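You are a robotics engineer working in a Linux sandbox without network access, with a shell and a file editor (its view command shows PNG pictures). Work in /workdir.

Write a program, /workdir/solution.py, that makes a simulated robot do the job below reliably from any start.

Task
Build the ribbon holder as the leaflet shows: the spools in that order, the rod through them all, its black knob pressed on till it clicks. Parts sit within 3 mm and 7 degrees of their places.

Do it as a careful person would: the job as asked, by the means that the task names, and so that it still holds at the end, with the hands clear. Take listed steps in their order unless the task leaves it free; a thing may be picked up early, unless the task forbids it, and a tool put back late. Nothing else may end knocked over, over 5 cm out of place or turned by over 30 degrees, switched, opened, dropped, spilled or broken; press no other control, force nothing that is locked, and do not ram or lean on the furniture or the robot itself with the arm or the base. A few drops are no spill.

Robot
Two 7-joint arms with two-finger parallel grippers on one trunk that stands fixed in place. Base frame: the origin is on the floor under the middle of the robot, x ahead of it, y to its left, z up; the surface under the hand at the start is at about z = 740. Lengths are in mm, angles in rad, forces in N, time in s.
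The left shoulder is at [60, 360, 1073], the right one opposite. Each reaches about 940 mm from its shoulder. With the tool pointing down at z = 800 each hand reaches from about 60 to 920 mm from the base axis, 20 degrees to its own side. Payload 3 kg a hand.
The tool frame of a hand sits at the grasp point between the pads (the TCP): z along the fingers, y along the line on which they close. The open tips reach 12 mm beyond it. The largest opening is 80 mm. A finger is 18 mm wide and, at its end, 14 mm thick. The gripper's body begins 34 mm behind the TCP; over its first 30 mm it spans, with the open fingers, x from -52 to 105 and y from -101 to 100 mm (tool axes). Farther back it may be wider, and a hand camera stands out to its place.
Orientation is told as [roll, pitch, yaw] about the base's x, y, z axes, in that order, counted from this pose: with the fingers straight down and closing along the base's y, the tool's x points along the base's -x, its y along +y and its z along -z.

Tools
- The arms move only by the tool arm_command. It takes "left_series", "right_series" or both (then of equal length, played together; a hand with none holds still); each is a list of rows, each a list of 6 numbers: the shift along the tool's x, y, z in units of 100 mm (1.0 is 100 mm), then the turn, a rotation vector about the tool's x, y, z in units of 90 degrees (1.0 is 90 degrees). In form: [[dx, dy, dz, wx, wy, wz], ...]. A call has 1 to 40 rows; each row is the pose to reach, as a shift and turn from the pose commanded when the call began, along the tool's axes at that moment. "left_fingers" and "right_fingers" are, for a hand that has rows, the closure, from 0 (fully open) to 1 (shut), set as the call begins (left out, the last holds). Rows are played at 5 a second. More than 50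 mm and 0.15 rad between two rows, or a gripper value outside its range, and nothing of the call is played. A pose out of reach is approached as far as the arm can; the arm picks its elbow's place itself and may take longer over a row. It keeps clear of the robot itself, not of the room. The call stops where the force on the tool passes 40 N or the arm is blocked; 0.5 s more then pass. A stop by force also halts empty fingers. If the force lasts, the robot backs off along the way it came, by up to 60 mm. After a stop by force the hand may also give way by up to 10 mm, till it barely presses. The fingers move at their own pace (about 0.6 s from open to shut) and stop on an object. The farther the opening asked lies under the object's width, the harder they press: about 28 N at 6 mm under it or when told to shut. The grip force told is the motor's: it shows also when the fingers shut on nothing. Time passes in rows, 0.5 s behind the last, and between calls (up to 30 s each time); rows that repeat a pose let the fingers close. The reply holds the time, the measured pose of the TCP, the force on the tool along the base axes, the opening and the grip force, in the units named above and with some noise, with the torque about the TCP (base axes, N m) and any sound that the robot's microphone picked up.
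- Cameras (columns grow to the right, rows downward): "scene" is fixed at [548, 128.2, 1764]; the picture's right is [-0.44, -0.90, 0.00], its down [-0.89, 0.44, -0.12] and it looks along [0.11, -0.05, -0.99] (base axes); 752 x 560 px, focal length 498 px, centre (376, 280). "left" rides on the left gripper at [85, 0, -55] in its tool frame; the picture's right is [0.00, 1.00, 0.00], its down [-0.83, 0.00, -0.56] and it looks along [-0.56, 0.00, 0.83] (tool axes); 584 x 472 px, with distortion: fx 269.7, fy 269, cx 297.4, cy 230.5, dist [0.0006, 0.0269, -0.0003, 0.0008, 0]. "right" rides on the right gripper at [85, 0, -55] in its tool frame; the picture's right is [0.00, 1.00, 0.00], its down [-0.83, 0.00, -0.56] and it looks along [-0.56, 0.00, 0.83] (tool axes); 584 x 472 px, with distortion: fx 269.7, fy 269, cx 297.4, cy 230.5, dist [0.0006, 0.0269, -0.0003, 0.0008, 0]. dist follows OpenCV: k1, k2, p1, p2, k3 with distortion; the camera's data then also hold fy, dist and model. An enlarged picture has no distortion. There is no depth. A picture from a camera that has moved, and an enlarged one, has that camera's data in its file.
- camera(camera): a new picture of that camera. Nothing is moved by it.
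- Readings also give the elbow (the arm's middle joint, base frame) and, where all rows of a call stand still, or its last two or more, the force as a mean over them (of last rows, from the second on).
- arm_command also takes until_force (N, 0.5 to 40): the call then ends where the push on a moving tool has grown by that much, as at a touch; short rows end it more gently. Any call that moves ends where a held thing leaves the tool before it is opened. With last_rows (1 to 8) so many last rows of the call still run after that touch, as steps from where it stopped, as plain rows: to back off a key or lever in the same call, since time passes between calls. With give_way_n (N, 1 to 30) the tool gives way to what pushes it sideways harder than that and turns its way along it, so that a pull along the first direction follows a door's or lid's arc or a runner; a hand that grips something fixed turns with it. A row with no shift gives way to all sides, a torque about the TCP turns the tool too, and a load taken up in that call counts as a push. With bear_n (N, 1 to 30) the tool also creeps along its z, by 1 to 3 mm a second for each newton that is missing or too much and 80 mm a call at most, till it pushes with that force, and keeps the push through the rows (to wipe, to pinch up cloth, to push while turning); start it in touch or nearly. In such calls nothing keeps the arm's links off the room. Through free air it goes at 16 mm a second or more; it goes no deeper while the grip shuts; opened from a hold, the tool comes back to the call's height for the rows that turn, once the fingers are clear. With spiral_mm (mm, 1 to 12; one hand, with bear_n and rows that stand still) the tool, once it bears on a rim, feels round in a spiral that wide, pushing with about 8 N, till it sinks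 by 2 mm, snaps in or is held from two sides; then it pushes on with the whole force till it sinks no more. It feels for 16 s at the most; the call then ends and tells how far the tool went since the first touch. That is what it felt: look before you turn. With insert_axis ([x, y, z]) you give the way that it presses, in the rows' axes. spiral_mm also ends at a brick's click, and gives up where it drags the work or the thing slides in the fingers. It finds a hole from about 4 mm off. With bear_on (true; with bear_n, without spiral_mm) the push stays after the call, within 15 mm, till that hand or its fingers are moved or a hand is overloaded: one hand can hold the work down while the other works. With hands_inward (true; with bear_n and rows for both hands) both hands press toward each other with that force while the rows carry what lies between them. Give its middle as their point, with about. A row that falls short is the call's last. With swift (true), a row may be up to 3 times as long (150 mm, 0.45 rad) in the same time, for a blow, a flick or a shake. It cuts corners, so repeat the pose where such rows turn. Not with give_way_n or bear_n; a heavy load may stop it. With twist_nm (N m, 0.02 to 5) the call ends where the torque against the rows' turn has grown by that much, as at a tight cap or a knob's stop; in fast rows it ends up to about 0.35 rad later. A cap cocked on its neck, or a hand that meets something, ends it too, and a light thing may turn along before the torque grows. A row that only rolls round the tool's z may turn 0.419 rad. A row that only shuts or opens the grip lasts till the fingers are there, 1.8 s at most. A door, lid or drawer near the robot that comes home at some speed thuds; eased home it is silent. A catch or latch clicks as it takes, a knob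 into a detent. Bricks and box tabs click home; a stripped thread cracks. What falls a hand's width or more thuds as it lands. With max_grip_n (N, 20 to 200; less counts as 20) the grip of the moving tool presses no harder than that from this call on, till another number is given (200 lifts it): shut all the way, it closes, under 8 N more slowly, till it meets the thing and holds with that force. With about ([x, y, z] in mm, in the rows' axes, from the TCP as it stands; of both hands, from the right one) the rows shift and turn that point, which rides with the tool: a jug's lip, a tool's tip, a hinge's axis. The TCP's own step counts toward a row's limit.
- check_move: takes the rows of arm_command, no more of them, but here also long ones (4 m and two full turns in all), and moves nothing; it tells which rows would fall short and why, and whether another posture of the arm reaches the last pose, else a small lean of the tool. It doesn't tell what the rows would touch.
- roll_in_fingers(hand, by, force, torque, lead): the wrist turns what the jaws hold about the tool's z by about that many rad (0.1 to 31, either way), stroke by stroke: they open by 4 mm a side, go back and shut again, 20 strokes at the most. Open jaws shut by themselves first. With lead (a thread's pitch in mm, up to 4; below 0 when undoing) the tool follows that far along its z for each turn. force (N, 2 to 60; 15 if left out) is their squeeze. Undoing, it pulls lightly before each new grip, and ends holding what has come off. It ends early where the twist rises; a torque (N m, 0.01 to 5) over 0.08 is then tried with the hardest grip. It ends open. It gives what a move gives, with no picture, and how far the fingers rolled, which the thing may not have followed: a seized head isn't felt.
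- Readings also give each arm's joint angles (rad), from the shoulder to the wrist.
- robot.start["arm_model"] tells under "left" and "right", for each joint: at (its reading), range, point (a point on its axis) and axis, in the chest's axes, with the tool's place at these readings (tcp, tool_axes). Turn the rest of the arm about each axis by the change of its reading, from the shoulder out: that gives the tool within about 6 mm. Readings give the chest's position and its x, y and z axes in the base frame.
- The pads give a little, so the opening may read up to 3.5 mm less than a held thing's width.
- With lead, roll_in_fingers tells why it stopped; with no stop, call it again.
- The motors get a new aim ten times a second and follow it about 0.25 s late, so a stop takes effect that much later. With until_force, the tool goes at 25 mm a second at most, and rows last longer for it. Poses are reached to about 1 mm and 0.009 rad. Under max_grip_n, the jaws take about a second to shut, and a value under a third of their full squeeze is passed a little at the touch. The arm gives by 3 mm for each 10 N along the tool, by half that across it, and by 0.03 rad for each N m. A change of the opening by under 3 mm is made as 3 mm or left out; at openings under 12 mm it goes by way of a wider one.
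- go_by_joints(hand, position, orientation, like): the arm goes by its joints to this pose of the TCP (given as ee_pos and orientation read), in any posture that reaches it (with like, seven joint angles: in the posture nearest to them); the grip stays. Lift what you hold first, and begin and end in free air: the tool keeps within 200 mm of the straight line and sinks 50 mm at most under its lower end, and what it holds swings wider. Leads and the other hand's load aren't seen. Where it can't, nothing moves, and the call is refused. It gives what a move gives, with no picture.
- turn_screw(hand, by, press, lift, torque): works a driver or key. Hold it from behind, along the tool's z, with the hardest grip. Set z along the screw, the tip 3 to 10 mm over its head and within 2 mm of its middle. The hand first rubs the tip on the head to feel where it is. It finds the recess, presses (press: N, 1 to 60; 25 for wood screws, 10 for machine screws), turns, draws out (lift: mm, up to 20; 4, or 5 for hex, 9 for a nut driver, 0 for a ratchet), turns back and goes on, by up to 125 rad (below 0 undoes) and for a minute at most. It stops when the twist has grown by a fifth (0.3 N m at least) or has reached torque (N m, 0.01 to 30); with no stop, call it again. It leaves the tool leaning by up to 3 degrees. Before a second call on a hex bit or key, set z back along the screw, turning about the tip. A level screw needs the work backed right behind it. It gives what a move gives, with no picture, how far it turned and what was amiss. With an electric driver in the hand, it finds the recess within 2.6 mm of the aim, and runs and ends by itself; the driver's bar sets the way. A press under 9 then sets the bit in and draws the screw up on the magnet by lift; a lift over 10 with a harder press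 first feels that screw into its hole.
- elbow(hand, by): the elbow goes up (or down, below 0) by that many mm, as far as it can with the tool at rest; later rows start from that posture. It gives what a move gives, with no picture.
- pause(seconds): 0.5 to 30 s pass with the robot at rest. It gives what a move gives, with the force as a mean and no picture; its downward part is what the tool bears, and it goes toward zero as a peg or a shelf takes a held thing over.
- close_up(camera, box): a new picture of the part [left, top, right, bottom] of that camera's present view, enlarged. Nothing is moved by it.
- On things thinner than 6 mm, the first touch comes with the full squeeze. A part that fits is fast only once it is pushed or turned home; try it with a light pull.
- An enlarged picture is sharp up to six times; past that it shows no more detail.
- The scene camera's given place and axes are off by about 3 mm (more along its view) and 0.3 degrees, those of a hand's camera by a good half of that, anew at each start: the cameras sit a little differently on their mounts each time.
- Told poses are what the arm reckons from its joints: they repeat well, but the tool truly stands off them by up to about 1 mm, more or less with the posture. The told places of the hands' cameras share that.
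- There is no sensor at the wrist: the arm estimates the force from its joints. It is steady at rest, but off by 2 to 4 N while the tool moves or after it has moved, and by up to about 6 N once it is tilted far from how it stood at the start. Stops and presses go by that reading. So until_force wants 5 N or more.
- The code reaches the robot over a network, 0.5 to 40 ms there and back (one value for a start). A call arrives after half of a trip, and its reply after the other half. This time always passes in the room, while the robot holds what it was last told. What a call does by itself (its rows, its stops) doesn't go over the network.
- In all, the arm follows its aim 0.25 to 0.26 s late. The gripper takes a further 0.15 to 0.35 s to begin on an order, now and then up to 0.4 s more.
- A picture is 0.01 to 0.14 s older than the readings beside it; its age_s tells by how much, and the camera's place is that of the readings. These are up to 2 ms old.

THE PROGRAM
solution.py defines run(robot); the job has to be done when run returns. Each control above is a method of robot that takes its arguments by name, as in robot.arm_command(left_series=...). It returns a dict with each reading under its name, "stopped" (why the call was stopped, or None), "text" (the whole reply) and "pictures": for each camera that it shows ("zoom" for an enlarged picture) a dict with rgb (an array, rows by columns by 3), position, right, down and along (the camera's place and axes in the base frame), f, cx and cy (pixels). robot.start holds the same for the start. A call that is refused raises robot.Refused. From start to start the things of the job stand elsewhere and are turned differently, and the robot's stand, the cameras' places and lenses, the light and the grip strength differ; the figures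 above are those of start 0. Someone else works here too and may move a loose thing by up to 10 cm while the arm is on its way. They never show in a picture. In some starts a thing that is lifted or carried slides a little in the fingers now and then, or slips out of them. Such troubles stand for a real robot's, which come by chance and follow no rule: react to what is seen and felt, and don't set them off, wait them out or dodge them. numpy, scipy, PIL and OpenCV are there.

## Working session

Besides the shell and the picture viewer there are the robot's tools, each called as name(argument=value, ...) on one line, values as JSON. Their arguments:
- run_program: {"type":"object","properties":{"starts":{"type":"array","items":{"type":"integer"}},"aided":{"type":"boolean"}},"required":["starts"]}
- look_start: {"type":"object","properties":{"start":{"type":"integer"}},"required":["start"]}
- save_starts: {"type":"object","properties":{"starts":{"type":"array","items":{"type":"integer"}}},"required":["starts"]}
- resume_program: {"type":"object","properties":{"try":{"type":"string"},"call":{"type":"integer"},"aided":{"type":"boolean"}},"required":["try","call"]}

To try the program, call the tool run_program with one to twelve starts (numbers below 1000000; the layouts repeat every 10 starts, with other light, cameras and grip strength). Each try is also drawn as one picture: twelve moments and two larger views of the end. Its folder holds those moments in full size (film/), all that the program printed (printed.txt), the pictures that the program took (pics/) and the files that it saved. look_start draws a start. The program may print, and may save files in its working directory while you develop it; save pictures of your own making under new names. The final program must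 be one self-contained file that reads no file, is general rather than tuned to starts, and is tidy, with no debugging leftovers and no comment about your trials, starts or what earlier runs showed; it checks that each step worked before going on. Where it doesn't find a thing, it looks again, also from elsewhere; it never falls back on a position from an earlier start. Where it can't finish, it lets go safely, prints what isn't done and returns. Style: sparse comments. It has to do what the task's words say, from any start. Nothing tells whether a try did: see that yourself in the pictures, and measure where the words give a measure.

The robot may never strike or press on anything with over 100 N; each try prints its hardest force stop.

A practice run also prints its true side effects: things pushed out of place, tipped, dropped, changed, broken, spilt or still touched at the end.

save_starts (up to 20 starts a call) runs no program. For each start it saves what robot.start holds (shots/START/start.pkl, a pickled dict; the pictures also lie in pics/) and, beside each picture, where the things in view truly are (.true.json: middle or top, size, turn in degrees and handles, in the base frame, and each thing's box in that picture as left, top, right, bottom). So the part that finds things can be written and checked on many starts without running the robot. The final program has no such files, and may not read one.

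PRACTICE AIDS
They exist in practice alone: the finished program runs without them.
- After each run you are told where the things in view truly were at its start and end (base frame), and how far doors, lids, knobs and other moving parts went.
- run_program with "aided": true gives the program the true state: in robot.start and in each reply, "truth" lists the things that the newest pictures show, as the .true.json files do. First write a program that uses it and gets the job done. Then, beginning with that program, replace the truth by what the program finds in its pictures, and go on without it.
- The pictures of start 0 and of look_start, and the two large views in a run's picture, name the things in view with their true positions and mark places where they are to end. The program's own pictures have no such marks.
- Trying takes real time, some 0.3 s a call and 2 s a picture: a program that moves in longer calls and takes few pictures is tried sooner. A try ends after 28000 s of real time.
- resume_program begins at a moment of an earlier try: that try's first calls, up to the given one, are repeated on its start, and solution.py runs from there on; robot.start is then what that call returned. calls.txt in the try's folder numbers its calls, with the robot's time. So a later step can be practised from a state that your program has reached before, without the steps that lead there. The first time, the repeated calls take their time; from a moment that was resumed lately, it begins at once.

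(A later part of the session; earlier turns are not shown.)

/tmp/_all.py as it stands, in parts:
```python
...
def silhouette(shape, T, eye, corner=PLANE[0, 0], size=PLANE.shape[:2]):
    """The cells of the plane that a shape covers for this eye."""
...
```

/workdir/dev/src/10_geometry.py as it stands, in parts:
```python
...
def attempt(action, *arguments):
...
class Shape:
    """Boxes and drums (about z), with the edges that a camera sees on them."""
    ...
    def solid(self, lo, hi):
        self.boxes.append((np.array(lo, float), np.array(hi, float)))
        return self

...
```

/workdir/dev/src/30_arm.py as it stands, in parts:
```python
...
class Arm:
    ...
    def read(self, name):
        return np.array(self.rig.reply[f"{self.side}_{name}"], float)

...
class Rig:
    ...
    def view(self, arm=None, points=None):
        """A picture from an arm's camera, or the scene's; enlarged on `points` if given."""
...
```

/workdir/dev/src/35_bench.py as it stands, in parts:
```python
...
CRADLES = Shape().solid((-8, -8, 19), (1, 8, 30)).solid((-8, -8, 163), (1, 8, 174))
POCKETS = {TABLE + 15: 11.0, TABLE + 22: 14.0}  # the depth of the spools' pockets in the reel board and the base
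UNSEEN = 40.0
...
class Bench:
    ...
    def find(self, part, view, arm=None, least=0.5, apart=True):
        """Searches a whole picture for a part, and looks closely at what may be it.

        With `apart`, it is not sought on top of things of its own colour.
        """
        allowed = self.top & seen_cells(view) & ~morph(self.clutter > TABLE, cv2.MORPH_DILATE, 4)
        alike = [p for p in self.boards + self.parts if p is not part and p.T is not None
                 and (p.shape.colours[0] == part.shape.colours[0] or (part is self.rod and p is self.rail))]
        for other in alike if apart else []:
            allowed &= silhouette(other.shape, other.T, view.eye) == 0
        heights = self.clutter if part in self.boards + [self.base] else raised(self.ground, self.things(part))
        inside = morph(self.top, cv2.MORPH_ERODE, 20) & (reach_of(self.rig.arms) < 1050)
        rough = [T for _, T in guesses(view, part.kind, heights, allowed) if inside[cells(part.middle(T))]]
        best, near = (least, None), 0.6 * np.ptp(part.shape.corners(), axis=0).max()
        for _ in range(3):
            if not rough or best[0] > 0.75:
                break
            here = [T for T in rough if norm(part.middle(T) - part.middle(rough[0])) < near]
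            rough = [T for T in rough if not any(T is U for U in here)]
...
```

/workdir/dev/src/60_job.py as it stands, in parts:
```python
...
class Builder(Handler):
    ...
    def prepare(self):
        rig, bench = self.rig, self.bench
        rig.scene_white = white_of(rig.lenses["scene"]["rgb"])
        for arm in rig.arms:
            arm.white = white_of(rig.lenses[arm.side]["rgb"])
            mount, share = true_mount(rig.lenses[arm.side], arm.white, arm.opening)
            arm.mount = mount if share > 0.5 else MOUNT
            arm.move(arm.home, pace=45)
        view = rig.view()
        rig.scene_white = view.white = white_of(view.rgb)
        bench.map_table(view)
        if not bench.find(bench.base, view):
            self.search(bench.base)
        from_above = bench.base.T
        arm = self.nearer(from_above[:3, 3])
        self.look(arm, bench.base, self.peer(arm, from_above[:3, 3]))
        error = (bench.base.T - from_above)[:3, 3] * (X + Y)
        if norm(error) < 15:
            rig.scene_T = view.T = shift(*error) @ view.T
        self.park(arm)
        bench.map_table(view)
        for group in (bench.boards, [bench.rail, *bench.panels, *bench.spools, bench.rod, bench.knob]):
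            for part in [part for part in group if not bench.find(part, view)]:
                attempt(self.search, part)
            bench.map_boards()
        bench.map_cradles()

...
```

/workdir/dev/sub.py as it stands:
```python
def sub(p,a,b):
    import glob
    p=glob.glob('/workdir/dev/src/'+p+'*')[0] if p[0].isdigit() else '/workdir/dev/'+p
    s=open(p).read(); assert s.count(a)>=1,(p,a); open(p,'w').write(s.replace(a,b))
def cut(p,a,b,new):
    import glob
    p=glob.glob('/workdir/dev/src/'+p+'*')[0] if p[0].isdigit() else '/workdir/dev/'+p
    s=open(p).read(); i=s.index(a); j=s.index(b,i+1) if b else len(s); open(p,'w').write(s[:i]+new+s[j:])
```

run_program(starts=[232,233,234,235,236,237,238,239,240,241,242,243])

```text
start 232: the program ran to its end; ended at 584 s after 387 calls; force stops 0; side effects: none; picture: runs/047_start232/film.png
truly, at the start (base frame, mm): ribbon holder base middle [756.0, -77.0, 751.0], turned -113.0 degrees; satin ribbon spool middle [795.0, 98.0, 771.0], turned 38.0 degrees; satin ribbon spool middle [705.0, 181.0, 771.0], turned 38.0 degrees; satin ribbon spool middle [795.0, 208.0, 771.0], turned 38.0 degrees; satin ribbon spool middle [705.0, 125.0, 771.0], turned 38.0 degrees; satin ribbon spool middle [795.0, 153.0, 771.0], turned 38.0 degrees; end panel middle [866.0, -282.0, 754.0], turned 13.0 degrees; end panel middle [612.0, -178.0, 746.0], turned -94.0 degrees; spool rod middle [757.0, -457.0, 764.0], turned -87.0 degrees; top rail middle [726.0, -388.0, 754.0], turned 3.0 degrees; rod knob middle [636.0, -331.0, 758.0], turned -115.0 degrees; reel board middle [750.0, 153.0, 747.0], turned -90.0 degrees; holder parts board middle [753.0, -382.0, 752.0], turned -87.0 degrees
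truly, at the end (base frame, mm): ribbon holder base middle [689.0, -67.0, 751.0], turned -70.0 degrees; satin ribbon spool middle [670.0, -13.0, 778.0], turned -160.0 degrees; satin ribbon spool middle [680.0, -40.0, 778.0], turned -160.0 degrees; satin ribbon spool middle [690.0, -67.0, 778.0], turned -160.0 degrees; satin ribbon spool middle [699.0, -94.0, 778.0], turned 20.0 degrees; satin ribbon spool middle [709.0, -121.0, 778.0], turned 20.0 degrees; end panel middle [719.0, -146.0, 796.0], turned 110.0 degrees; end panel middle [660.0, 12.0, 796.0], turned -70.0 degrees; spool rod middle [691.0, -70.0, 778.0], turned 20.0 degrees; top rail middle [689.0, -67.0, 834.0], turned 110.0 degrees; rod knob middle [655.0, 27.0, 778.0], turned 20.0 degrees; holder parts board middle [753.0, -383.0, 752.0], turned -87.0 degrees
The ribbon holder is built.

start 233: the program ran to its end; ended at 644 s after 449 calls; force stops 0; side effects: none; picture: runs/047_start233/film.png
truly, at the start (base frame, mm): ribbon holder base middle [824.0, 80.0, 751.0], turned 47.0 degrees; satin ribbon spool middle [795.0, 248.0, 771.0], turned 38.0 degrees; satin ribbon spool middle [705.0, 331.0, 771.0], turned 38.0 degrees; satin ribbon spool middle [795.0, 358.0, 771.0], turned 38.0 degrees; satin ribbon spool middle [705.0, 275.0, 771.0], turned 38.0 degrees; satin ribbon spool middle [795.0, 303.0, 771.0], turned 38.0 degrees; end panel middle [628.0, 137.0, 746.0], turned 2.0 degrees; end panel middle [632.0, -3.0, 746.0], turned -91.0 degrees; spool rod middle [784.0, -278.0, 764.0], turned -80.0 degrees; top rail middle [745.0, -214.0, 754.0], turned 10.0 degrees; rod knob middle [645.0, -290.0, 758.0], turned 105.0 degrees; reel board middle [750.0,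 303.0, 747.0], turned -90.0 degrees; holder parts board middle [770.0, -204.0, 752.0], turned -80.0 degrees
truly, at the end (base frame, mm): ribbon holder base middle [663.0, 85.0, 751.0], turned -81.0 degrees; satin ribbon spool middle [654.0, 142.0, 778.0], turned 9.0 degrees; satin ribbon spool middle [658.0, 113.0, 778.0], turned -171.0 degrees; satin ribbon spool middle [663.0, 84.0, 778.0], turned 9.0 degrees; satin ribbon spool middle [668.0, 56.0, 778.0], turned 9.0 degrees; satin ribbon spool middle [673.0, 27.0, 778.0], turned 9.0 degrees; end panel middle [649.0, 168.0, 796.0], turned 99.0 degrees; end panel middle [677.0, 2.0, 796.0], turned -80.0 degrees; spool rod middle [664.0, 82.0, 778.0], turned 9.0 degrees; top rail middle [663.0, 85.0, 834.0], turned -81.0 degrees; rod knob middle [647.0, 184.0, 778.0], turned -171.0 degrees
The ribbon holder is built.

start 234: the program ran to its end; ended at 430 s after 319 calls; force stops 0; side effects: none; picture: runs/047_start234/film.png
truly, at the start (base frame, mm): ribbon holder base middle [769.0, -60.0, 751.0], turned -94.0 degrees; satin ribbon spool middle [790.0, 151.0, 771.0], turned 37.0 degrees; satin ribbon spool middle [702.0, 236.0, 771.0], turned 36.0 degrees; satin ribbon spool middle [793.0, 260.0, 771.0], turned 36.0 degrees; satin ribbon spool middle [700.0, 180.0, 771.0], turned 37.0 degrees; satin ribbon spool middle [791.0, 206.0, 771.0], turned 36.0 degrees; end panel middle [649.0, -174.0, 751.0], turned 75.0 degrees; end panel middle [849.0, -222.0, 754.0], turned 160.0 degrees; spool rod middle [732.0, -380.0, 764.0], turned -87.0 degrees; top rail middle [700.0, -311.0, 754.0], turned 3.0 degrees; rod knob middle [897.0, -98.0, 750.0], turned 33.0 degrees; holder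 parts board middle [727.0, -305.0, 752.0], turned -87.0 degrees; reel board middle [746.0, 207.0, 747.0], turned -91.0 degrees; yellow t-shirt middle [772.0, -573.0, 762.0], its own corners (two of the hem, then the upper outer ends) [[721.0, -580.0, 745.0], [740.0, -571.0, 742.0], [810.0, -630.0, 741.0], [688.0, -495.0, 741.0]], the middle of its top edge [820.0, -529.0, 742.0], 22% lying open
truly, at the end (base frame, mm): ribbon holder base middle [621.0, 5.0, 751.0], turned -90.0 degrees; satin ribbon spool middle [621.0, 63.0, 778.0], turned 0.0 degrees; satin ribbon spool middle [621.0, 35.0, 778.0], turned -180.0 degrees; satin ribbon spool middle [621.0, 5.0, 778.0], turned 0.0 degrees; satin ribbon spool middle [622.0, -24.0, 778.0], turned 0.0 degrees; satin ribbon spool middle [622.0, -53.0, 778.0], turned 0.0 degrees; end panel middle [622.0, -79.0, 796.0], turned -88.0 degrees; end panel middle [621.0, 89.0, 796.0], turned 76.0 degrees; spool rod middle [622.0, 3.0, 778.0], turned 0.0 degrees; top rail middle [622.0, 6.0, 834.0], turned 90.0 degrees; rod knob middle [621.0, 106.0, 778.0], turned -180.0 degrees; holder parts board middle [727.0, -303.0, 752.0], turned -87.0 degrees
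The ribbon holder is built.

start 235: the program ran to its end; ended at 517 s after 377 calls; force stops 0; side effects: none; picture: runs/047_start235/film.png
truly, at the start (base frame, mm): ribbon holder base middle [783.0, -45.0, 751.0], turned 48.0 degrees; satin ribbon spool middle [795.0, 148.0, 771.0], turned 38.0 degrees; satin ribbon spool middle [705.0, 231.0, 771.0], turned 38.0 degrees; satin ribbon spool middle [795.0, 258.0, 771.0], turned 38.0 degrees; satin ribbon spool middle [705.0, 175.0, 771.0], turned 38.0 degrees; satin ribbon spool middle [795.0, 203.0, 771.0], turned 38.0 degrees; end panel middle [608.0, -25.0, 746.0], turned 131.0 degrees; end panel middle [757.0, -229.0, 754.0], turned -14.0 degrees; spool rod middle [769.0, -379.0, 764.0], turned -90.0 degrees; top rail middle [741.0, -309.0, 754.0], turned 0.0 degrees; rod knob middle [645.0, -196.0, 758.0], turned 44.0 degrees; reel board middle [750.0, 203.0, 747.0], turned -90.0 degrees; holder parts board middle [768.0, -304.0, 752.0], turned -90.0 degrees
truly, at the end (base frame, mm): ribbon holder base middle [635.0, -6.0, 751.0], turned -90.0 degrees; satin ribbon spool middle [635.0, 52.0, 778.0], turned 0.0 degrees; satin ribbon spool middle [635.0, 23.0, 778.0], turned 0.0 degrees; satin ribbon spool middle [635.0, -6.0, 778.0], turned 0.0 degrees; satin ribbon spool middle [635.0, -36.0, 778.0], turned 0.0 degrees; satin ribbon spool middle [635.0, -65.0, 778.0], turned 0.0 degrees; end panel middle [635.0, 78.0, 796.0], turned 90.0 degrees; end panel middle [635.0, -90.0, 796.0], turned -90.0 degrees; spool rod middle [635.0, -9.0, 778.0], turned 0.0 degrees; top rail middle [635.0, -6.0, 834.0], turned 90.0 degrees; rod knob middle [635.0, 95.0, 778.0], turned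 -180.0 degrees
The ribbon holder is built.

start 236: the program ran to its end; ended at 495 s after 362 calls; force stops 0; side effects: none; picture: runs/047_start236/film.png
truly, at the start (base frame, mm): ribbon holder base middle [817.0, -93.0, 751.0], turned -19.0 degrees; satin ribbon spool middle [795.0, 98.0, 771.0], turned 38.0 degrees; satin ribbon spool middle [705.0, 181.0, 771.0], turned 38.0 degrees; satin ribbon spool middle [795.0, 208.0, 771.0], turned 38.0 degrees; satin ribbon spool middle [705.0, 125.0, 771.0], turned 38.0 degrees; satin ribbon spool middle [795.0, 153.0, 771.0], turned 38.0 degrees; end panel middle [586.0, -13.0, 746.0], turned -89.0 degrees; end panel middle [597.0, -155.0, 746.0], turned -103.0 degrees; spool rod middle [773.0, -451.0, 764.0], turned -94.0 degrees; top rail middle [751.0, -379.0, 754.0], turned -4.0 degrees; rod knob middle [662.0, -203.0, 750.0], turned -44.0 degrees; reel board middle [750.0, 153.0, 747.0], turned -90.0 degrees; holder parts board middle [778.0, -376.0, 752.0], turned -94.0 degrees
truly, at the end (base frame, mm): ribbon holder base middle [688.0, -68.0, 751.0], turned -71.0 degrees; satin ribbon spool middle [669.0, -14.0, 778.0], turned 19.0 degrees; satin ribbon spool middle [679.0, -41.0, 778.0], turned 19.0 degrees; satin ribbon spool middle [688.0, -68.0, 778.0], turned 19.0 degrees; satin ribbon spool middle [698.0, -96.0, 778.0], turned 19.0 degrees; satin ribbon spool middle [707.0, -123.0, 778.0], turned 19.0 degrees; end panel middle [716.0, -147.0, 796.0], turned 112.0 degrees; end panel middle [660.0, 11.0, 796.0], turned -73.0 degrees; spool rod middle [689.0, -71.0, 778.0], turned 19.0 degrees; top rail middle [688.0, -68.0, 834.0], turned -71.0 degrees; rod knob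 middle [655.0, 27.0, 778.0], turned 19.0 degrees
The ribbon holder is built.

start 237: the program ran to its end; ended at 598 s after 405 calls; force stops 0; side effects: none; picture: runs/047_start237/film.png
truly, at the start (base frame, mm): ribbon holder base middle [745.0, -49.0, 751.0], turned -138.0 degrees; satin ribbon spool middle [795.0, 148.0, 771.0], turned 38.0 degrees; satin ribbon spool middle [705.0, 231.0, 771.0], turned 38.0 degrees; satin ribbon spool middle [795.0, 258.0, 771.0], turned 38.0 degrees; satin ribbon spool middle [705.0, 175.0, 771.0], turned 38.0 degrees; satin ribbon spool middle [795.0, 203.0, 771.0], turned 38.0 degrees; end panel middle [674.0, -223.0, 754.0], turned -5.0 degrees; end panel middle [888.0, -298.0, 752.0], turned -73.0 degrees; spool rod middle [726.0, -373.0, 764.0], turned -95.0 degrees; top rail middle [683.0, -286.0, 754.0], turned -2.0 degrees; rod knob middle [812.0, -309.0, 758.0], turned 63.0 degrees; reel board middle [750.0, 203.0, 747.0], turned -90.0 degrees; holder parts board middle [732.0, -298.0, 752.0], turned -95.0 degrees
truly, at the end (base frame, mm): ribbon holder base middle [631.0, -18.0, 751.0], turned -91.0 degrees; satin ribbon spool middle [632.0, 40.0, 778.0], turned -1.0 degrees; satin ribbon spool middle [631.0, 12.0, 778.0], turned -1.0 degrees; satin ribbon spool middle [631.0, -17.0, 778.0], turned -1.0 degrees; satin ribbon spool middle [630.0, -47.0, 778.0], turned 179.0 degrees; satin ribbon spool middle [630.0, -76.0, 778.0], turned 179.0 degrees; end panel middle [630.0, -102.0, 796.0], turned 99.0 degrees; end panel middle [632.0, 66.0, 796.0], turned -95.0 degrees; spool rod middle [631.0, -21.0, 778.0], turned -1.0 degrees; top rail middle [631.0, -18.0, 834.0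], turned 89.0 degrees; rod knob middle [632.0, 83.0, 778.0], turned -1.0 degrees; holder parts board middle [732.0, -298.0, 752.0], turned -95.0 degrees
The ribbon holder is built.

start 238: the program ran to its end; ended at 511 s after 356 calls; force stops 0; side effects: none; picture: runs/047_start238/film.png
truly, at the start (base frame, mm): ribbon holder base middle [809.0, -99.0, 751.0], turned -7.0 degrees; satin ribbon spool middle [795.0, 98.0, 771.0], turned 38.0 degrees; satin ribbon spool middle [705.0, 181.0, 771.0], turned 38.0 degrees; satin ribbon spool middle [795.0, 208.0, 771.0], turned 38.0 degrees; satin ribbon spool middle [705.0, 125.0, 771.0], turned 38.0 degrees; satin ribbon spool middle [795.0, 153.0, 771.0], turned 38.0 degrees; end panel middle [682.0, -265.0, 754.0], turned 57.0 degrees; end panel middle [628.0, -84.0, 746.0], turned -101.0 degrees; spool rod middle [751.0, -420.0, 764.0], turned -90.0 degrees; top rail middle [723.0, -350.0, 754.0], turned 0.0 degrees; rod knob middle [698.0, -497.0, 750.0], turned -16.0 degrees; reel board middle [750.0, 153.0, 747.0], turned -90.0 degrees; holder parts board middle [750.0, -345.0, 752.0], turned -90.0 degrees
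truly, at the end (base frame, mm): ribbon holder base middle [630.0, -58.0, 751.0], turned -90.0 degrees; satin ribbon spool middle [629.0, 0.0, 778.0], turned 0.0 degrees; satin ribbon spool middle [629.0, -29.0, 778.0], turned 0.0 degrees; satin ribbon spool middle [630.0, -58.0, 778.0], turned 0.0 degrees; satin ribbon spool middle [630.0, -87.0, 778.0], turned 0.0 degrees; satin ribbon spool middle [630.0, -116.0, 778.0], turned 0.0 degrees; end panel middle [629.0, 26.0, 796.0], turned 89.0 degrees; end panel middle [630.0, -142.0, 796.0], turned -90.0 degrees; spool rod middle [630.0, -61.0, 778.0], turned 0.0 degrees; top rail middle [630.0, -58.0, 834.0], turned 90.0 degrees; rod knob middle [629.0, 42.0, 778.0], turned -180.0 degrees; holder parts board middle [750.0, -345.0, 752.0], turned -90.0 degrees
The ribbon holder is built.

start 239: the program ran to its end; ended at 681 s after 438 calls; force stops 0; side effects: none; picture: runs/047_start239/film.png
truly, at the start (base frame, mm): ribbon holder base middle [743.0, -144.0, 751.0], turned 136.0 degrees; satin ribbon spool middle [795.0, 48.0, 771.0], turned 38.0 degrees; satin ribbon spool middle [705.0, 131.0, 771.0], turned 38.0 degrees; satin ribbon spool middle [795.0, 158.0, 771.0], turned 38.0 degrees; satin ribbon spool middle [705.0, 75.0, 771.0], turned 38.0 degrees; satin ribbon spool middle [795.0, 103.0, 771.0], turned 38.0 degrees; end panel middle [917.0, -213.0, 746.0], turned 88.0 degrees; end panel middle [764.0, -325.0, 754.0], turned -175.0 degrees; spool rod middle [751.0, -470.0, 764.0], turned -90.0 degrees; top rail middle [707.0, -408.0, 754.0], turned -1.0 degrees; rod knob middle [668.0, -325.0, 758.0], turned 76.0 degrees; reel board middle [750.0, 103.0, 747.0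], turned -90.0 degrees; holder parts board middle [750.0, -395.0, 752.0], turned -90.0 degrees
truly, at the end (base frame, mm): ribbon holder base middle [633.0, -114.0, 751.0], turned -91.0 degrees; satin ribbon spool middle [634.0, -57.0, 778.0], turned -1.0 degrees; satin ribbon spool middle [633.0, -86.0, 778.0], turned -1.0 degrees; satin ribbon spool middle [633.0, -115.0, 778.0], turned 179.0 degrees; satin ribbon spool middle [632.0, -144.0, 778.0], turned -1.0 degrees; satin ribbon spool middle [631.0, -173.0, 778.0], turned 179.0 degrees; end panel middle [631.0, -199.0, 796.0], turned 92.0 degrees; end panel middle [634.0, -31.0, 796.0], turned -94.0 degrees; spool rod middle [632.0, -117.0, 778.0], turned -1.0 degrees; top rail middle [632.0, -114.0, 834.0], turned 89.0 degrees; rod knob middle [634.0, -14.0, 778.0], turned -1.0 degrees; holder parts board middle [750.0, -394.0, 752.0], turned -90.0 degrees
The ribbon holder is built.

start 240: the program ran to its end; ended at 607 s after 413 calls; force stops 0; side effects: none; picture: runs/047_start240/film.png
truly, at the start (base frame, mm): ribbon holder base middle [733.0, 63.0, 751.0], turned 51.0 degrees; satin ribbon spool middle [795.0, 248.0, 771.0], turned 38.0 degrees; satin ribbon spool middle [705.0, 331.0, 771.0], turned 38.0 degrees; satin ribbon spool middle [795.0, 358.0, 771.0], turned 38.0 degrees; satin ribbon spool middle [705.0, 275.0, 771.0], turned 38.0 degrees; satin ribbon spool middle [795.0, 303.0, 771.0], turned 38.0 degrees; end panel middle [600.0, 256.0, 746.0], turned 88.0 degrees; end panel middle [727.0, -127.0, 754.0], turned 3.0 degrees; spool rod middle [751.0, -270.0, 764.0], turned -90.0 degrees; top rail middle [723.0, -200.0, 754.0], turned 0.0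 degrees; rod knob middle [897.0, 101.0, 750.0], turned -15.0 degrees; reel board middle [750.0, 303.0, 747.0], turned -90.0 degrees
truly, at the end (base frame, mm): ribbon holder base middle [692.0, 71.0, 751.0], turned -70.0 degrees; satin ribbon spool middle [673.0, 126.0, 778.0], turned -160.0 degrees; satin ribbon spool middle [682.0, 98.0, 778.0], turned -160.0 degrees; satin ribbon spool middle [692.0, 71.0, 778.0], turned 20.0 degrees; satin ribbon spool middle [702.0, 44.0, 778.0], turned 20.0 degrees; satin ribbon spool middle [711.0, 16.0, 778.0], turned 20.0 degrees; end panel middle [720.0, -8.0, 796.0], turned 109.0 degrees; end panel middle [664.0, 150.0, 796.0], turned -71.0 degrees; spool rod middle [693.0, 68.0, 778.0], turned 20.0 degrees; top rail middle [693.0, 71.0, 834.0], turned -70.0 degrees; rod knob middle [658.0, 166.0, 778.0], turned 20.0 degrees
The ribbon holder is built.

start 241: the program ran to its end; ended at 605 s after 392 calls; force stops 0; side effects: none; picture: runs/047_start241/film.png
truly, at the start (base frame, mm): ribbon holder base middle [796.0, -159.0, 751.0], turned -102.0 degrees; satin ribbon spool middle [795.0, 48.0, 771.0], turned 38.0 degrees; satin ribbon spool middle [705.0, 131.0, 771.0], turned 38.0 degrees; satin ribbon spool middle [795.0, 158.0, 771.0], turned 38.0 degrees; satin ribbon spool middle [705.0, 75.0, 771.0], turned 38.0 degrees; satin ribbon spool middle [795.0, 103.0, 771.0], turned 38.0 degrees; end panel middle [935.0, -267.0, 746.0], turned -121.0 degrees; end panel middle [637.0, -177.0, 746.0], turned 7.0 degrees; spool rod middle [730.0, -497.0, 764.0], turned -91.0 degrees; top rail middle [704.0, -383.0, 754.0], turned -151.0 degrees; rod knob middle [633.0, -278.0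, 750.0], turned -91.0 degrees; holder parts board middle [730.0, -421.0, 752.0], turned -91.0 degrees
truly, at the end (base frame, mm): ribbon holder base middle [633.0, -110.0, 751.0], turned -92.0 degrees; satin ribbon spool middle [635.0, -52.0, 778.0], turned -2.0 degrees; satin ribbon spool middle [634.0, -81.0, 778.0], turned 178.0 degrees; satin ribbon spool middle [633.0, -110.0, 778.0], turned -2.0 degrees; satin ribbon spool middle [632.0, -139.0, 778.0], turned 178.0 degrees; satin ribbon spool middle [631.0, -167.0, 778.0], turned -2.0 degrees; end panel middle [630.0, -194.0, 796.0], turned -92.0 degrees; end panel middle [636.0, -26.0, 796.0], turned 89.0 degrees; spool rod middle [633.0, -112.0, 778.0], turned -2.0 degrees; top rail middle [633.0, -110.0, 834.0], turned -92.0 degrees; rod knob middle [636.0, -9.0, 778.0], turned 178.0 degrees; holder parts board middle [730.0, -421.0, 752.0], turned -91.0 degrees
The ribbon holder is built.

start 242: the program ran to its end; ended at 716 s after 466 calls; force stops 0; side effects: none; picture: runs/047_start242/film.png
truly, at the start (base frame, mm): ribbon holder base middle [756.0, -77.0, 751.0], turned -113.0 degrees; satin ribbon spool middle [795.0, 98.0, 771.0], turned 38.0 degrees; satin ribbon spool middle [705.0, 181.0, 771.0], turned 38.0 degrees; satin ribbon spool middle [795.0, 208.0, 771.0], turned 38.0 degrees; satin ribbon spool middle [705.0, 125.0, 771.0], turned 38.0 degrees; satin ribbon spool middle [795.0, 153.0, 771.0], turned 38.0 degrees; end panel middle [866.0, -282.0, 754.0], turned 13.0 degrees; end panel middle [612.0, -178.0, 746.0], turned -94.0 degrees; spool rod middle [757.0, -457.0, 764.0], turned -87.0 degrees; top rail middle [726.0, -388.0, 754.0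], turned 3.0 degrees; rod knob middle [636.0, -331.0, 758.0], turned -115.0 degrees; reel board middle [750.0, 153.0, 747.0], turned -90.0 degrees; holder parts board middle [753.0, -382.0, 752.0], turned -87.0 degrees; yellow t-shirt middle [772.0, -623.0, 762.0], its own corners (two of the hem, then the upper outer ends) [[721.0, -630.0, 745.0], [740.0, -621.0, 742.0], [810.0, -680.0, 741.0], [688.0, -545.0, 741.0]], the middle of its top edge [820.0, -579.0, 742.0], 22% lying open
truly, at the end (base frame, mm): ribbon holder base middle [680.0, -75.0, 751.0], turned -71.0 degrees; satin ribbon spool middle [661.0, -21.0, 778.0], turned 19.0 degrees; satin ribbon spool middle [670.0, -48.0, 778.0], turned 19.0 degrees; satin ribbon spool middle [680.0, -76.0, 778.0], turned 19.0 degrees; satin ribbon spool middle [689.0, -103.0, 778.0], turned -161.0 degrees; satin ribbon spool middle [699.0, -130.0, 778.0], turned -161.0 degrees; end panel middle [708.0, -155.0, 796.0], turned 109.0 degrees; end panel middle [652.0, 4.0, 796.0], turned -70.0 degrees; spool rod middle [681.0, -78.0, 778.0], turned 19.0 degrees; top rail middle [680.0, -75.0, 834.0], turned 109.0 degrees; rod knob middle [647.0, 20.0, 778.0], turned -161.0 degrees; holder parts board middle [753.0, -382.0, 752.0], turned -87.0 degrees
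The ribbon holder is built.

start 243: the program ran to its end; ended at 544 s after 389 calls; force stops 0; side effects: none; picture: runs/047_start243/film.png
truly, at the start (base frame, mm): ribbon holder base middle [824.0, 80.0, 751.0], turned 47.0 degrees; satin ribbon spool middle [795.0, 248.0, 771.0], turned 38.0 degrees; satin ribbon spool middle [705.0, 331.0, 771.0], turned 38.0 degrees; satin ribbon spool middle [795.0, 358.0, 771.0], turned 38.0 degrees; satin ribbon spool middle [705.0, 275.0, 771.0], turned 38.0 degrees; satin ribbon spool middle [795.0, 303.0, 771.0], turned 38.0 degrees; end panel middle [628.0, 137.0, 746.0], turned 2.0 degrees; end panel middle [632.0, -3.0, 746.0], turned -91.0 degrees; spool rod middle [784.0, -278.0, 764.0], turned -80.0 degrees; top rail middle [745.0, -214.0, 754.0], turned 10.0 degrees; rod knob middle [645.0, -290.0, 758.0], turned 105.0 degrees; reel board middle [750.0, 303.0, 747.0], turned -90.0 degrees; holder parts board middle [770.0, -204.0, 752.0], turned -80.0 degrees; yellow t-shirt middle [772.0, -473.0, 762.0], its own corners (two of the hem, then the upper outer ends) [[721.0, -480.0, 745.0], [740.0, -471.0, 742.0], [810.0, -530.0, 741.0], [688.0, -395.0, 741.0]], the middle of its top edge [820.0, -429.0, 742.0], 22% lying open
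truly, at the end (base frame, mm): ribbon holder base middle [662.0, 85.0, 751.0], turned -80.0 degrees; satin ribbon spool middle [652.0, 142.0, 778.0], turned 10.0 degrees; satin ribbon spool middle [657.0, 114.0, 778.0], turned -170.0 degrees; satin ribbon spool middle [662.0, 84.0, 778.0], turned -170.0 degrees; satin ribbon spool middle [667.0, 56.0, 778.0], turned -170.0 degrees; satin ribbon spool middle [672.0, 28.0, 778.0], turned 10.0 degrees; end panel middle [648.0, 168.0, 796.0], turned -77.0 degrees; end panel middle [677.0, 2.0, 796.0], turned 93.0 degrees; spool rod middle [663.0, 82.0, 778.0], turned 10.0 degrees; top rail middle [663.0, 85.0, 834.0], turned -80.0 degrees; rod knob middle [645.0, 184.0, 778.0], turned 10.0 degrees
The ribbon holder is built.
```

```bash
cd /workdir; grep "TROUBLE\|SWING\|CRASH" runs/047_*/log.txt | grep -v "held thing left" | sed 's/runs.047_start//; s/.log.txt//; s/  */ /g' | cut -c1-120; echo; awk '$1+0<=73' runs/046_start221/log.txt | sed 's/  */ /g' | cut -c1-130
```

```text
233:142 TROUBLE in lower the second panel does not go into its seat
233:406 TROUBLE in lower the right arm fell short
235:124 TROUBLE the second panel slipped out of the fingers
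236:330 TROUBLE the top rail slipped out of the fingers
237: 61 TROUBLE in pick there is no way to take the knob
238:280 TROUBLE in pick there is no way to take the knob
239: 32 TROUBLE the base slipped out of the fingers
239: 94 TROUBLE in see_grip the knob slipped out of the fingers
239:132 TROUBLE the second panel slipped out of the fingers
239:352 TROUBLE in pick there is no way to take the knob
240: 69 TROUBLE in pick the fingers did not close on the first panel
241:124 TROUBLE in pick there is no way to take the first panel
242: 32 TROUBLE the base slipped out of the fingers
242:131 TROUBLE the first panel slipped out of the fingers
242:148 TROUBLE the first panel slipped out of the fingers
242:279 TROUBLE the pink spool slipped out of the fingers
242:401 TROUBLE the knob slipped out of the fingers
243:321 TROUBLE in pick the fingers did not close on the knob

 4 find base [ 794.3 -163.2 751.3] [-0.2 -1. -0. ]
 7 look base 0.92 [ 797.4 -159.7 749.7] moved [ 3.1 3.5 -1.6] [0. 0.2 0.3]
 10 find parts board [ 731.3 -420.3 744.1] [ 1. -0. -0.]
 11 find reel board [751.7 103.3 747.5] [ 1. -0. 0.]
 12 find top rail [ 704.4 -383.2 754.1] [ 0.9 0.5 -0. ]
 13 find first panel [ 936.3 -267.6 746. ] [-0.5 -0.9 -0. ]
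 14 find second panel [ 637.7 -176.6 746. ] [1. 0.1 0. ]
 15 find red spool [796.8 48.3 771.1] [ 0. -1. -0.]
 18 find yellow spool [ 747.7 -240.9 785.1] [ 0.9 -0.4 -0.1]
 19 find green spool [796.8 163.3 769.9] [-0.1 -0.8 0.5]
 20 find blue spool [706.7 75.2 771.1] [ 0. -1. -0.]
 21 find pink spool [796.9 103.6 771.1] [-0.8 -0.7 0. ]
 22 find rod [ 633.8 -495.1 764. ] [ 1. -0. -0.]
 23 find knob [ 634.4 -277.2 750. ] [-0. 0. 1.]
 23 mounts ['[-0. 1.1 2.5] [ 0. 0. -0.]', '[ 0.2 -0.8 0.8] [-0. 0. 0.]']
 23 == lay_base wall 125
 23 shove_aside second panel 
 23 restage second panel 7
 27 look panel 0.92 [ 637.3 -176.8 745.4] moved [-0.3 -0.3 -0.6] [-0. 0. -0.]
 29 feel right free short [-0.3 0.8 -1.1] F [-1.6 -1.2 2.2]
 31 picked second panel right c0.9 [ 651.8 -175.1 753.8] y6.4 t8.0 -> [720. -67.4 754.4] y89.7 t7.9 w47.0
 34 grip 0.94 [719.2 -82.6 774.7] moved [-0.1 -0.4 -0.5] [-0.5 -0. 0. ]
 37 feel right free short [0.5 0.1 3. ] F [-1.5 -2. 7. ]
 40 look panel 0.85 [719.5 -81.8 745.5] moved [-1. 0.1 0.4] [ 0.2 0.1 -0.1]
 40 shove_aside yellow spool
 40 restage yellow spool 30
 44 look yellow 0.47 [ 754.1 -231.5 769.5] moved [ 6.3 9.4 -15.7] [21.2 18.2 4.7]
 45 find yellow spool False False
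 45 search yellow spool
 51 find yellow spool [ 747.6 -241.1 785.4] [ 0.9 -0.3 -0.1]
 55 look yellow 0.53 [ 741. -230. 785.5] moved [-6.6 11.2 0.1] [ -2.9 -4.1 -15.4]
 57 find yellow spool [ 747.4 -185.1 780.2] [ 0.9 -0.2 0.4]
 57 look yellow 0.69 [ 752.2 -181.9 771.6] moved [ 4.8 3.3 -8.7] [-48.6 10.3 -21.9]
 59 find yellow spool [ 748.9 -180.4 779.7] [ 0.9 -0.2 0.4]
 61 feel right free short [0.1 0.6 0. ] F [-0.3 -0.6 0.5]
 63 TROUBLE in pick the fingers did not close on the yellow spool
 63 == clear_hands wall 297
 68 base 0.98 [ 797.3 -159.8 751.2] moved [-0. -0.1 0.2] [ 0.1 -0. -0.3]
 68 search yellow spool
 72 find yellow spool [705.7 117.1 780.3] [-0.7 0.6 -0.5]
 73 == lay_base wall 335
```

```bash
cd /workdir; cat dev/dbg.py; ls runs/046_start221/pics | head -40 | tr '\n' ' '; cat dev/mont.py
```

```text
import os, glob, json, pickle, sys, time
_src=''.join(open(f).read() for f in sorted(glob.glob('/workdir/dev/src/*.py')))
open('/tmp/_all.py','w').write(_src)
exec(compile(_src,'/tmp/_all.py','exec'))
np.set_printoptions(precision=2,suppress=True,linewidth=160)
def loadpic(p):
    c=json.load(open(p+'.json')); c['rgb']=cv2.imread(p+'.png')[...,::-1].copy(); return c
def runview(run,n):
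    d=glob.glob(f'/workdir/runs/{run:03d}_*')[0]
    p=glob.glob(f'{d}/pics/{n:03d}_*.png')[0][:-4]; c=loadpic(p)
    cam='scene' if c['position'][2]>1500 else ('left' if run==5 else 'right')
    return View(c,camera_pose(c),white_of(loadpic(f'{d}/pics/000_{cam}')['rgb']))
def draw(view,items,others=(),scale=1,gamma=.7):
    im=(255*(view.rgb[...,::-1]/255)**gamma).astype(np.uint8); im=cv2.resize(im,None,fx=scale,fy=scale,interpolation=cv2.INTER_CUBIC)
    for shape,T in items:
        P,N,o=shape.contour(apply(inv(T),view.eye)); P=apply(T,P)
        if not len(P): continue
        k=view.sees(P,others)
        for uv,oo in zip((view.project(P[k])+.5)*scale-.5,o[k]):
            cv2.circle(im,(int(uv[0]*16),int(uv[1]*16)),16,(255,0,255) if oo else (255,255,0),-1,cv2.LINE_AA,4)
    return im
def sheet(ims,cols,path='/tmp/a.png',sc=1):
    ims=[cv2.resize(i,None,fx=sc,fy=sc,interpolation=cv2.INTER_AREA) for i in ims]
    h=max(i.shape[0] for i in ims); w=max(i.shape[1] for i in ims)
    W=np.zeros((h*((len(ims)+cols-1)//cols),w*cols,3),np.uint8)
    for k,i in enumerate(ims): W[k//cols*h:k//cols*h+i.shape[0],k%cols*w:k%cols*w+i.shape[1]]=i
    cv2.imwrite(path,W)
def pp(T): return '%s %s'%(T[:3,3],Rotation.from_matrix(T[:3,:3]).as_euler('xyz',degrees=True))
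def truthT(t,kind):
    c=np.array(t['centre'])
    return c
KIND={'ribbon holder base':'base','end panel':'panel','spool rod':'rod','top rail':'rail','rod knob':'knob','holder parts board':'parts board','reel board':'reel board','satin ribbon spool':'spool'}
def shotview(n):
    c=loadpic(f'/workdir/shots/{n}/pics/000_scene'); st=pickle.load(open(f'/workdir/shots/{n}/start.pkl','rb'))
    class R: start=st
    rig=Rig(R)
    return View(c,camera_pose(c),white_of(c['rgb']),rig.left.blockers()+rig.right.blockers()), json.load(open(f'/workdir/shots/{n}/pics/000_scene.true.json'))['things'],rig
class FakeRig(Rig):
    def view(self,arm=None,points=None): return self.v
def shotbench(n):
    v,tr,rig=shotview(n); rig.__class__=FakeRig; rig.v=v
    b=Bench(rig); b.map_table(v); miss=[p for p in [b.base]+b.boards if not b.find(p,v)]; b.map_boards(); miss+=[p for p in [b.rail,*b.panels,*b.spools,b.rod,b.knob] if not b.find(p,v)]; b.map_cradles(); return b,v,tr,miss
def loadstate(run,n):
    import gzip
    st=pickle.load(gzip.open(rundir(run)+f'/st{n:03d}.pkl'))
    class R: start=st['start']
    rig=Rig(R); b=Bench(rig); B=Builder(rig,b)
    for p,(T,built,place) in zip(b.boards+b.parts,st['parts']): p.T,p.built,p.place=T,built,place
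    b.top,b.clutter,b.ground,B.site=st['top'],st['clutter'],st['ground'],st['site']
    b.cradles, b.seen = st.get('cradles'), st.get('seen', st['top'].copy())
    for a,(m,w) in zip(rig.arms,st['arms']): a.mount,a.white=m,w
    rig.scene_T,rig.scene_white=st['scene']
    return B,b,rig
def ft(T): return '%d,%d,%d y%d t%d'%(*T[:3,3],wrap(heading(T[:3,1])-90),tilt_of(T))
def desc(g): return '%s%.1f(%s > %s)'%(g.arm.side[0],g.cost,ft(g.source@g.grasp),ft(g.goal@g.grasp))

def rundir(run):
    a,_,b=str(run).partition('_'); return glob.glob('/workdir/runs/%03d_start%s'%(int(a),b or '*'))[0]
def handview(run,n,rig,cam=None):
    """the picture taken at call n"""
    d=rundir(run); L=open(d+'/calls.txt').read().split('\n')
    k=sum(l.split()[-1] in('camera','close_up') for l in L[:n] if l); fs=[f for f in sorted(glob.glob(d+'/pics/*.json'),key=lambda f:int(os.path.basename(f).split('_')[0])) if not os.path.basename(f).startswith('000')]
    tot=sum(l.split()[-1] in('camera','close_up') for l in L if l); c=loadpic(fs[k-1-(tot-len(fs))][:-5]); T=camera_pose(c)
    if T[2,3]>1500: return View(c,rig.scene_T,rig.scene_white)
    a=getattr(rig,cam); return View(c,T@inv(MOUNT)@a.mount,a.white)
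000_left.json 000_left.png 000_right.json 000_right.png 000_scene.json 000_scene.png 003_scene.json 003_scene.png 004_zoom.json 004_zoom.png 007_right.json 007_right.png 011_zoom.json 011_zoom.png 012_zoom.json 012_zoom.png 013_zoom.json 013_zoom.png 014_zoom.json 014_zoom.png 015_zoom.json 015_zoom.png 016_zoom.json 016_zoom.png 018_zoom.json 018_zoom.png 019_zoom.json 019_zoom.png 020_zoom.json 020_zoom.png 022_zoom.json 022_zoom.png 023_zoom.json 023_zoom.png 025_zoom.json 025_zoom.png 026_zoom.json 026_zoom.png 028_zoom.json 028_zoom.png import sys
from PIL import Image, ImageDraw
out=sys.argv[1]; cols=int(sys.argv[2]); sc=float(sys.argv[3]); fs=sys.argv[4:]
import os
fs=[f for f in fs if os.path.exists(f)]
ims=[Image.open(f).convert('RGB') for f in fs]
import os
fs=[f for f in fs if os.path.exists(f)]
ims=[i.resize((int(i.width*sc),int(i.height*sc)),Image.LANCZOS) for i in ims]
w=max(i.width for i in ims); h=max(i.height for i in ims)
W=Image.new('RGB',(w*cols,h*((len(ims)+cols-1)//cols)))
for k,i in enumerate(ims):
    ImageDraw.Draw(i).text((3,3),'/'.join(fs[k].split('/')[-3::2]) ,fill=(255,0,255))
    W.paste(i,((k%cols)*w,(k//cols)*h))
W.save(out)
```

```bash
cd /workdir; d=runs/046_start221/pics; python3 dev/mont.py /tmp/a.png 3 0.6 $d/003_scene.png $d/016_zoom.png $d/018_zoom.png $d/019_zoom.png $d/020_zoom.png $d/022_zoom.png; grep -h "find .* spool" runs/04[567]_*/log.txt | awk '$1<30' | sed 's/[][]/ /g' | awk '{a=$9<0?-$9:$9; if (a<0.97) n++; t++} END {print n, t}'; for f in runs/04[567]_*/log.txt; do awk '$1<30' $f | grep "find .* spool" | sed 's/[][]/ /g' | awk -v f=$f '{a=$9<0?-$9:$9; if (a<0.97) print f, $0}'; done | sed 's/  */ /g'
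```

```text
3 170
runs/046_start221/log.txt 18 find yellow spool 747.7 -240.9 785.1 0.9 -0.4 -0.1 
runs/046_start221/log.txt 19 find green spool 796.8 163.3 769.9 -0.1 -0.8 0.5 
runs/046_start221/log.txt 21 find pink spool 796.9 103.6 771.1 -0.8 -0.7 0. 
```

View /tmp/a.png

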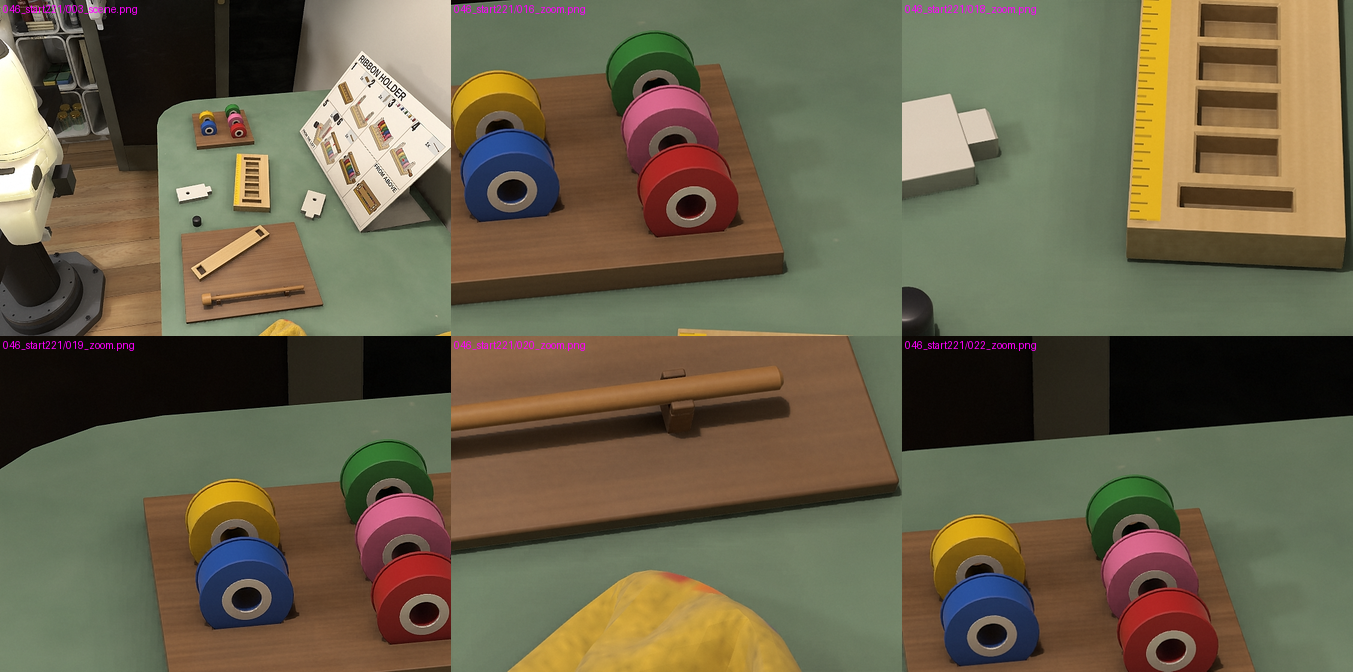

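```bash
cd /workdir; python3 - <<'EOF'
exec(open('dev/sub.py').read())
sub('60','''            for part in [part for part in group if not bench.find(part, view)]:
                attempt(self.search, part)
''','''            # what shows clearly comes first, as it may hide some of the rest
            for part in [part for part in group if not bench.find(part, view, least=0.75)]:
                if not bench.find(part, view):
                    attempt(self.search, part)
''')
sub('35','''        heights = self.clutter if part in''','''        if part.kind == "yellow" and self.base.T is not None:
            allowed &= silhouette(RULER, self.base.T, view.eye) == 0
        heights = self.clutter if part in''')
sub('35','''POCKETS = {''','''RULER = Shape().solid((-104, -48, 10), (104, -30, 11))
POCKETS = {''')
EOF
awk '($1+0>=95 && $1+0<=185) || ($1+0>=385 && $1+0<=430)' runs/047_start233/log.txt | grep -v "check .* True\| base 0.[89]" | sed 's/  */ /g' | cut -c1-130
```

```text
100 look panel 0.88 [751.9 156.1 746.2] moved [-0.5 0.3 0.3] [ 0. -0. 0.4]
102 feel left free short [-0.1 0.5 -1. ] F [ 1. -2.3 -1.2]
104 picked second panel left c5.9 [751.9 152.8 756.5] y-90.3 t36.0 -> [645.4 172.3 799. ] y-80.3 t-54.2 w47.2
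107 grip 0.90 [647.5 159.9 837. ] moved [ 0.4 -1.3 0.2] [0.7 0.1 0.1]
109 feel left free short [-0.6 0.2 -0.3] F [ 2.7 -2.5 1.5]
110 grip 0.76 [646.8 161.7 815.6] moved [-0. -0. 0.] [0.2 0. 0. ]
114 feel left hit short [-0.1 0.3 18.8] F [ 1.8 -2. 3.2]
115 worm [2.3 1.2 0.2] [ 0.4 0. -0.9] F [-2. 0.7 10.4]
116 grip 0.77 [650.3 158.7 808.1] moved [-0. -0.1 0.1] [-0.1 -0. 0. ]
119 grip 0.85 [650.9 158.8 836.5] moved [-0. 0.4 -0.1] [-0.3 -0. 0. ]
121 feel left free short [-0.5 0.5 0.7] F [ 1. -1.3 2.5]
122 grip 0.78 [647.8 162. 816.5] moved [ 0.1 -0.3 -0. ] [0.5 0.1 0. ]
126 feel left hit short [ 0.1 -0.3 18.8] F [ 2.6 -1.4 3.6]
127 worm [-1.1 1. -0.2] [-0.5 -0.2 -0.3] F [ 4.4 -5.1 10.1]
128 grip 0.75 [647.5 158.3 808. ] moved [ 0. -0.1 0.1] [0.1 0. 0. ]
131 grip 0.82 [647.4 159.2 836.3] moved [-0. 0.2 -0.2] [-0. -0.1 0. ]
133 feel left free short [-0.1 -0.5 -0. ] F [ 1.5 -2.5 3.8]
134 grip 0.74 [647.7 161.9 815.9] moved [ 0. -0.1 0. ] [0.2 0. 0. ]
138 feel left hit short [ 0.8 -0. 18.8] F [ 1.7 -2.5 3.4]
139 worm [-1.2 0.8 -0.3] [-0.3 -0.2 0.8] F [ 6.5 -3.8 10.2]
140 grip 0.76 [648.4 158.5 807.9] moved [ 0. -0.2 0.1] [-0.5 -0.1 0. ]
142 TROUBLE in lower the second panel does not go into its seat
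142 == clear_hands wall 421
144 put_away left
148 grip 0.96 [788.2 128.3 778.9] moved [-0. 0.1 0.8] [ 0.2 -0. -0.1]
151 feel left free short [ 0.9 -0.6 3.5] F [-0.3 -0.9 5.2]
154 look panel 0.87 [789.4 128.1 746.1] moved [0.4 0.6 0.5] [-0.4 0.6 0.5]
159 search rod
161 find rod [ 690.1 -294.4 764. ] [ 1. 0.2 -0. ]
162 == lower second panel wall 459
162 gather
166 look panel 0.87 [789.4 127.8 746. ] moved [-0. -0.3 -0.1] [-0. 0. -0.1]
168 feel left free short [0.4 1.1 1.2] F [ 1.3 -1.8 -0.4]
170 picked second panel left c3.2 [781.3 113.5 758. ] y-119.5 t40.1 -> [646.6 174.7 812.4] y-80.2 t-49.9 w47.2
173 grip 0.89 [649.5 161.8 837. ] moved [ 0.3 -1. -0.1] [0.2 0.1 0. ]
175 feel left free short [ 0. -0.4 0.3] F [ 2.3 -2.2 3.3]
176 grip 0.81 [648.9 162.5 816.3] moved [-0. 0.1 0. ] [0.2 0.1 0. ]
179 feel left free short [-0.3 0.2 7.5] F [-0.9 -2.4 21.1]
180 grip 0.72 [648.5 162.9 796.2] moved [ 0. -0. -0.1] [-0.4 -0.1 0. ]
183 == lower first panel wall 497
185 elbow left
386 feel left hit short [-0.2 5.8 0.5] F [2.2 0.7 3.8]
387 SOUND heard: snap
387 squeeze 22 [646.6 189.8 781. ] [683.5 -35.5 785.9] [-3.5 20.4 5.4] [ -0.7 -23.6 2.2]
388 squeeze 2 [645.2 189.2 780.8] [682.1 -36.3 785.4] [3.2 2.6 3.9] [-0.2 -2.9 -0.1]
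391 == lower top rail wall 910
397 look rail 0.97 [788.3 -24.1 745.7] moved [ 0.4 -0.2 0.9] [-0. 0. 0.]
399 feel right free short [-0.1 0.2 -0.1] F [-0.1 -0.9 -0.3]
401 picked top rail right c1.8 [787.6 -24.5 755.7] y-149.8 t16.0 -> [661.3 84.2 844.1] y99.6 t16.2 w33.0
404 grip 0.97 [661.1 83.5 868.5] moved [ 0.1 -0.5 -1.2] [ 0.1 0. -0.1]
404 HIDDEN
404 points 55
406 TROUBLE in lower the right arm fell short
406 == clear_hands wall 936
408 put_away right
412 grip 0.97 [789.5 -24.2 777.6] moved [-0. -0. -0.2] [ 0.1 -0.2 0.1]
414 feel right hit short [0.2 0.5 2.9] F [-0.4 -1.1 2. ]
417 look rail 0.97 [786.8 -24.2 744.8] moved [-1.6 -0.7 0.2] [ 0. 0. -0.1]
424 == lower top rail wall 966
429 look rail 0.97 [787.1 -24.2 745.4] moved [0.3 0.1 0.6] [ 0. -0. -0.]
```

```bash
cd /workdir; awk '($1+0>=86 && $1+0<=183)' runs/047_start233/log.txt | grep "base\|HIDDEN\|points" | sed 's/  */ /g' | cut -c1-130; d=runs/047_start233; python3 dev/mont.py /tmp/a.png 2 1.0 $d/f107.jpg $d/f110.jpg $d/f173.jpg $d/f176.jpg
```

```text
107 base 0.85 [661.6 79.3 751. ] moved [ 0.3 -0.4 -0. ] [-0. -0. 0.]
110 base 0.90 [662.7 75.2 750.9] moved [ 1.1 -4.1 -0.1] [ 0.1 -0. 0.1]
119 base 0.84 [662.5 79.4 751.1] moved [-0.1 4.3 0.1] [-0.2 -0. 0.1]
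122 base 0.91 [662.9 75.5 751.1] moved [ 0.4 -4. 0.1] [ 0.1 0. -0. ]
131 base 0.85 [662.1 80.1 751.2] moved [-0.9 4.6 0.2] [-0.1 -0. -0.1]
134 base 0.91 [662.7 75.7 751. ] moved [ 0.6 -4.4 0. ] [ 0.1 0. -0.1]
159 base 0.85 [662.4 80.5 751.1] moved [-0.3 4.8 0.1] [ 0. -0. -0.2]
173 base 0.87 [662.5 80.3 751. ] moved [ 0.1 -0.2 -0. ] [-0.1 -0. -0.1]
176 base 0.96 [662.8 80.3 751. ] moved [ 0.3 -0. -0. ] [-0. -0. 0.2]
183 base 0.97 [662.6 80.8 750.9] moved [-0.2 0.5 -0.1] [-0. -0. -0.]
```

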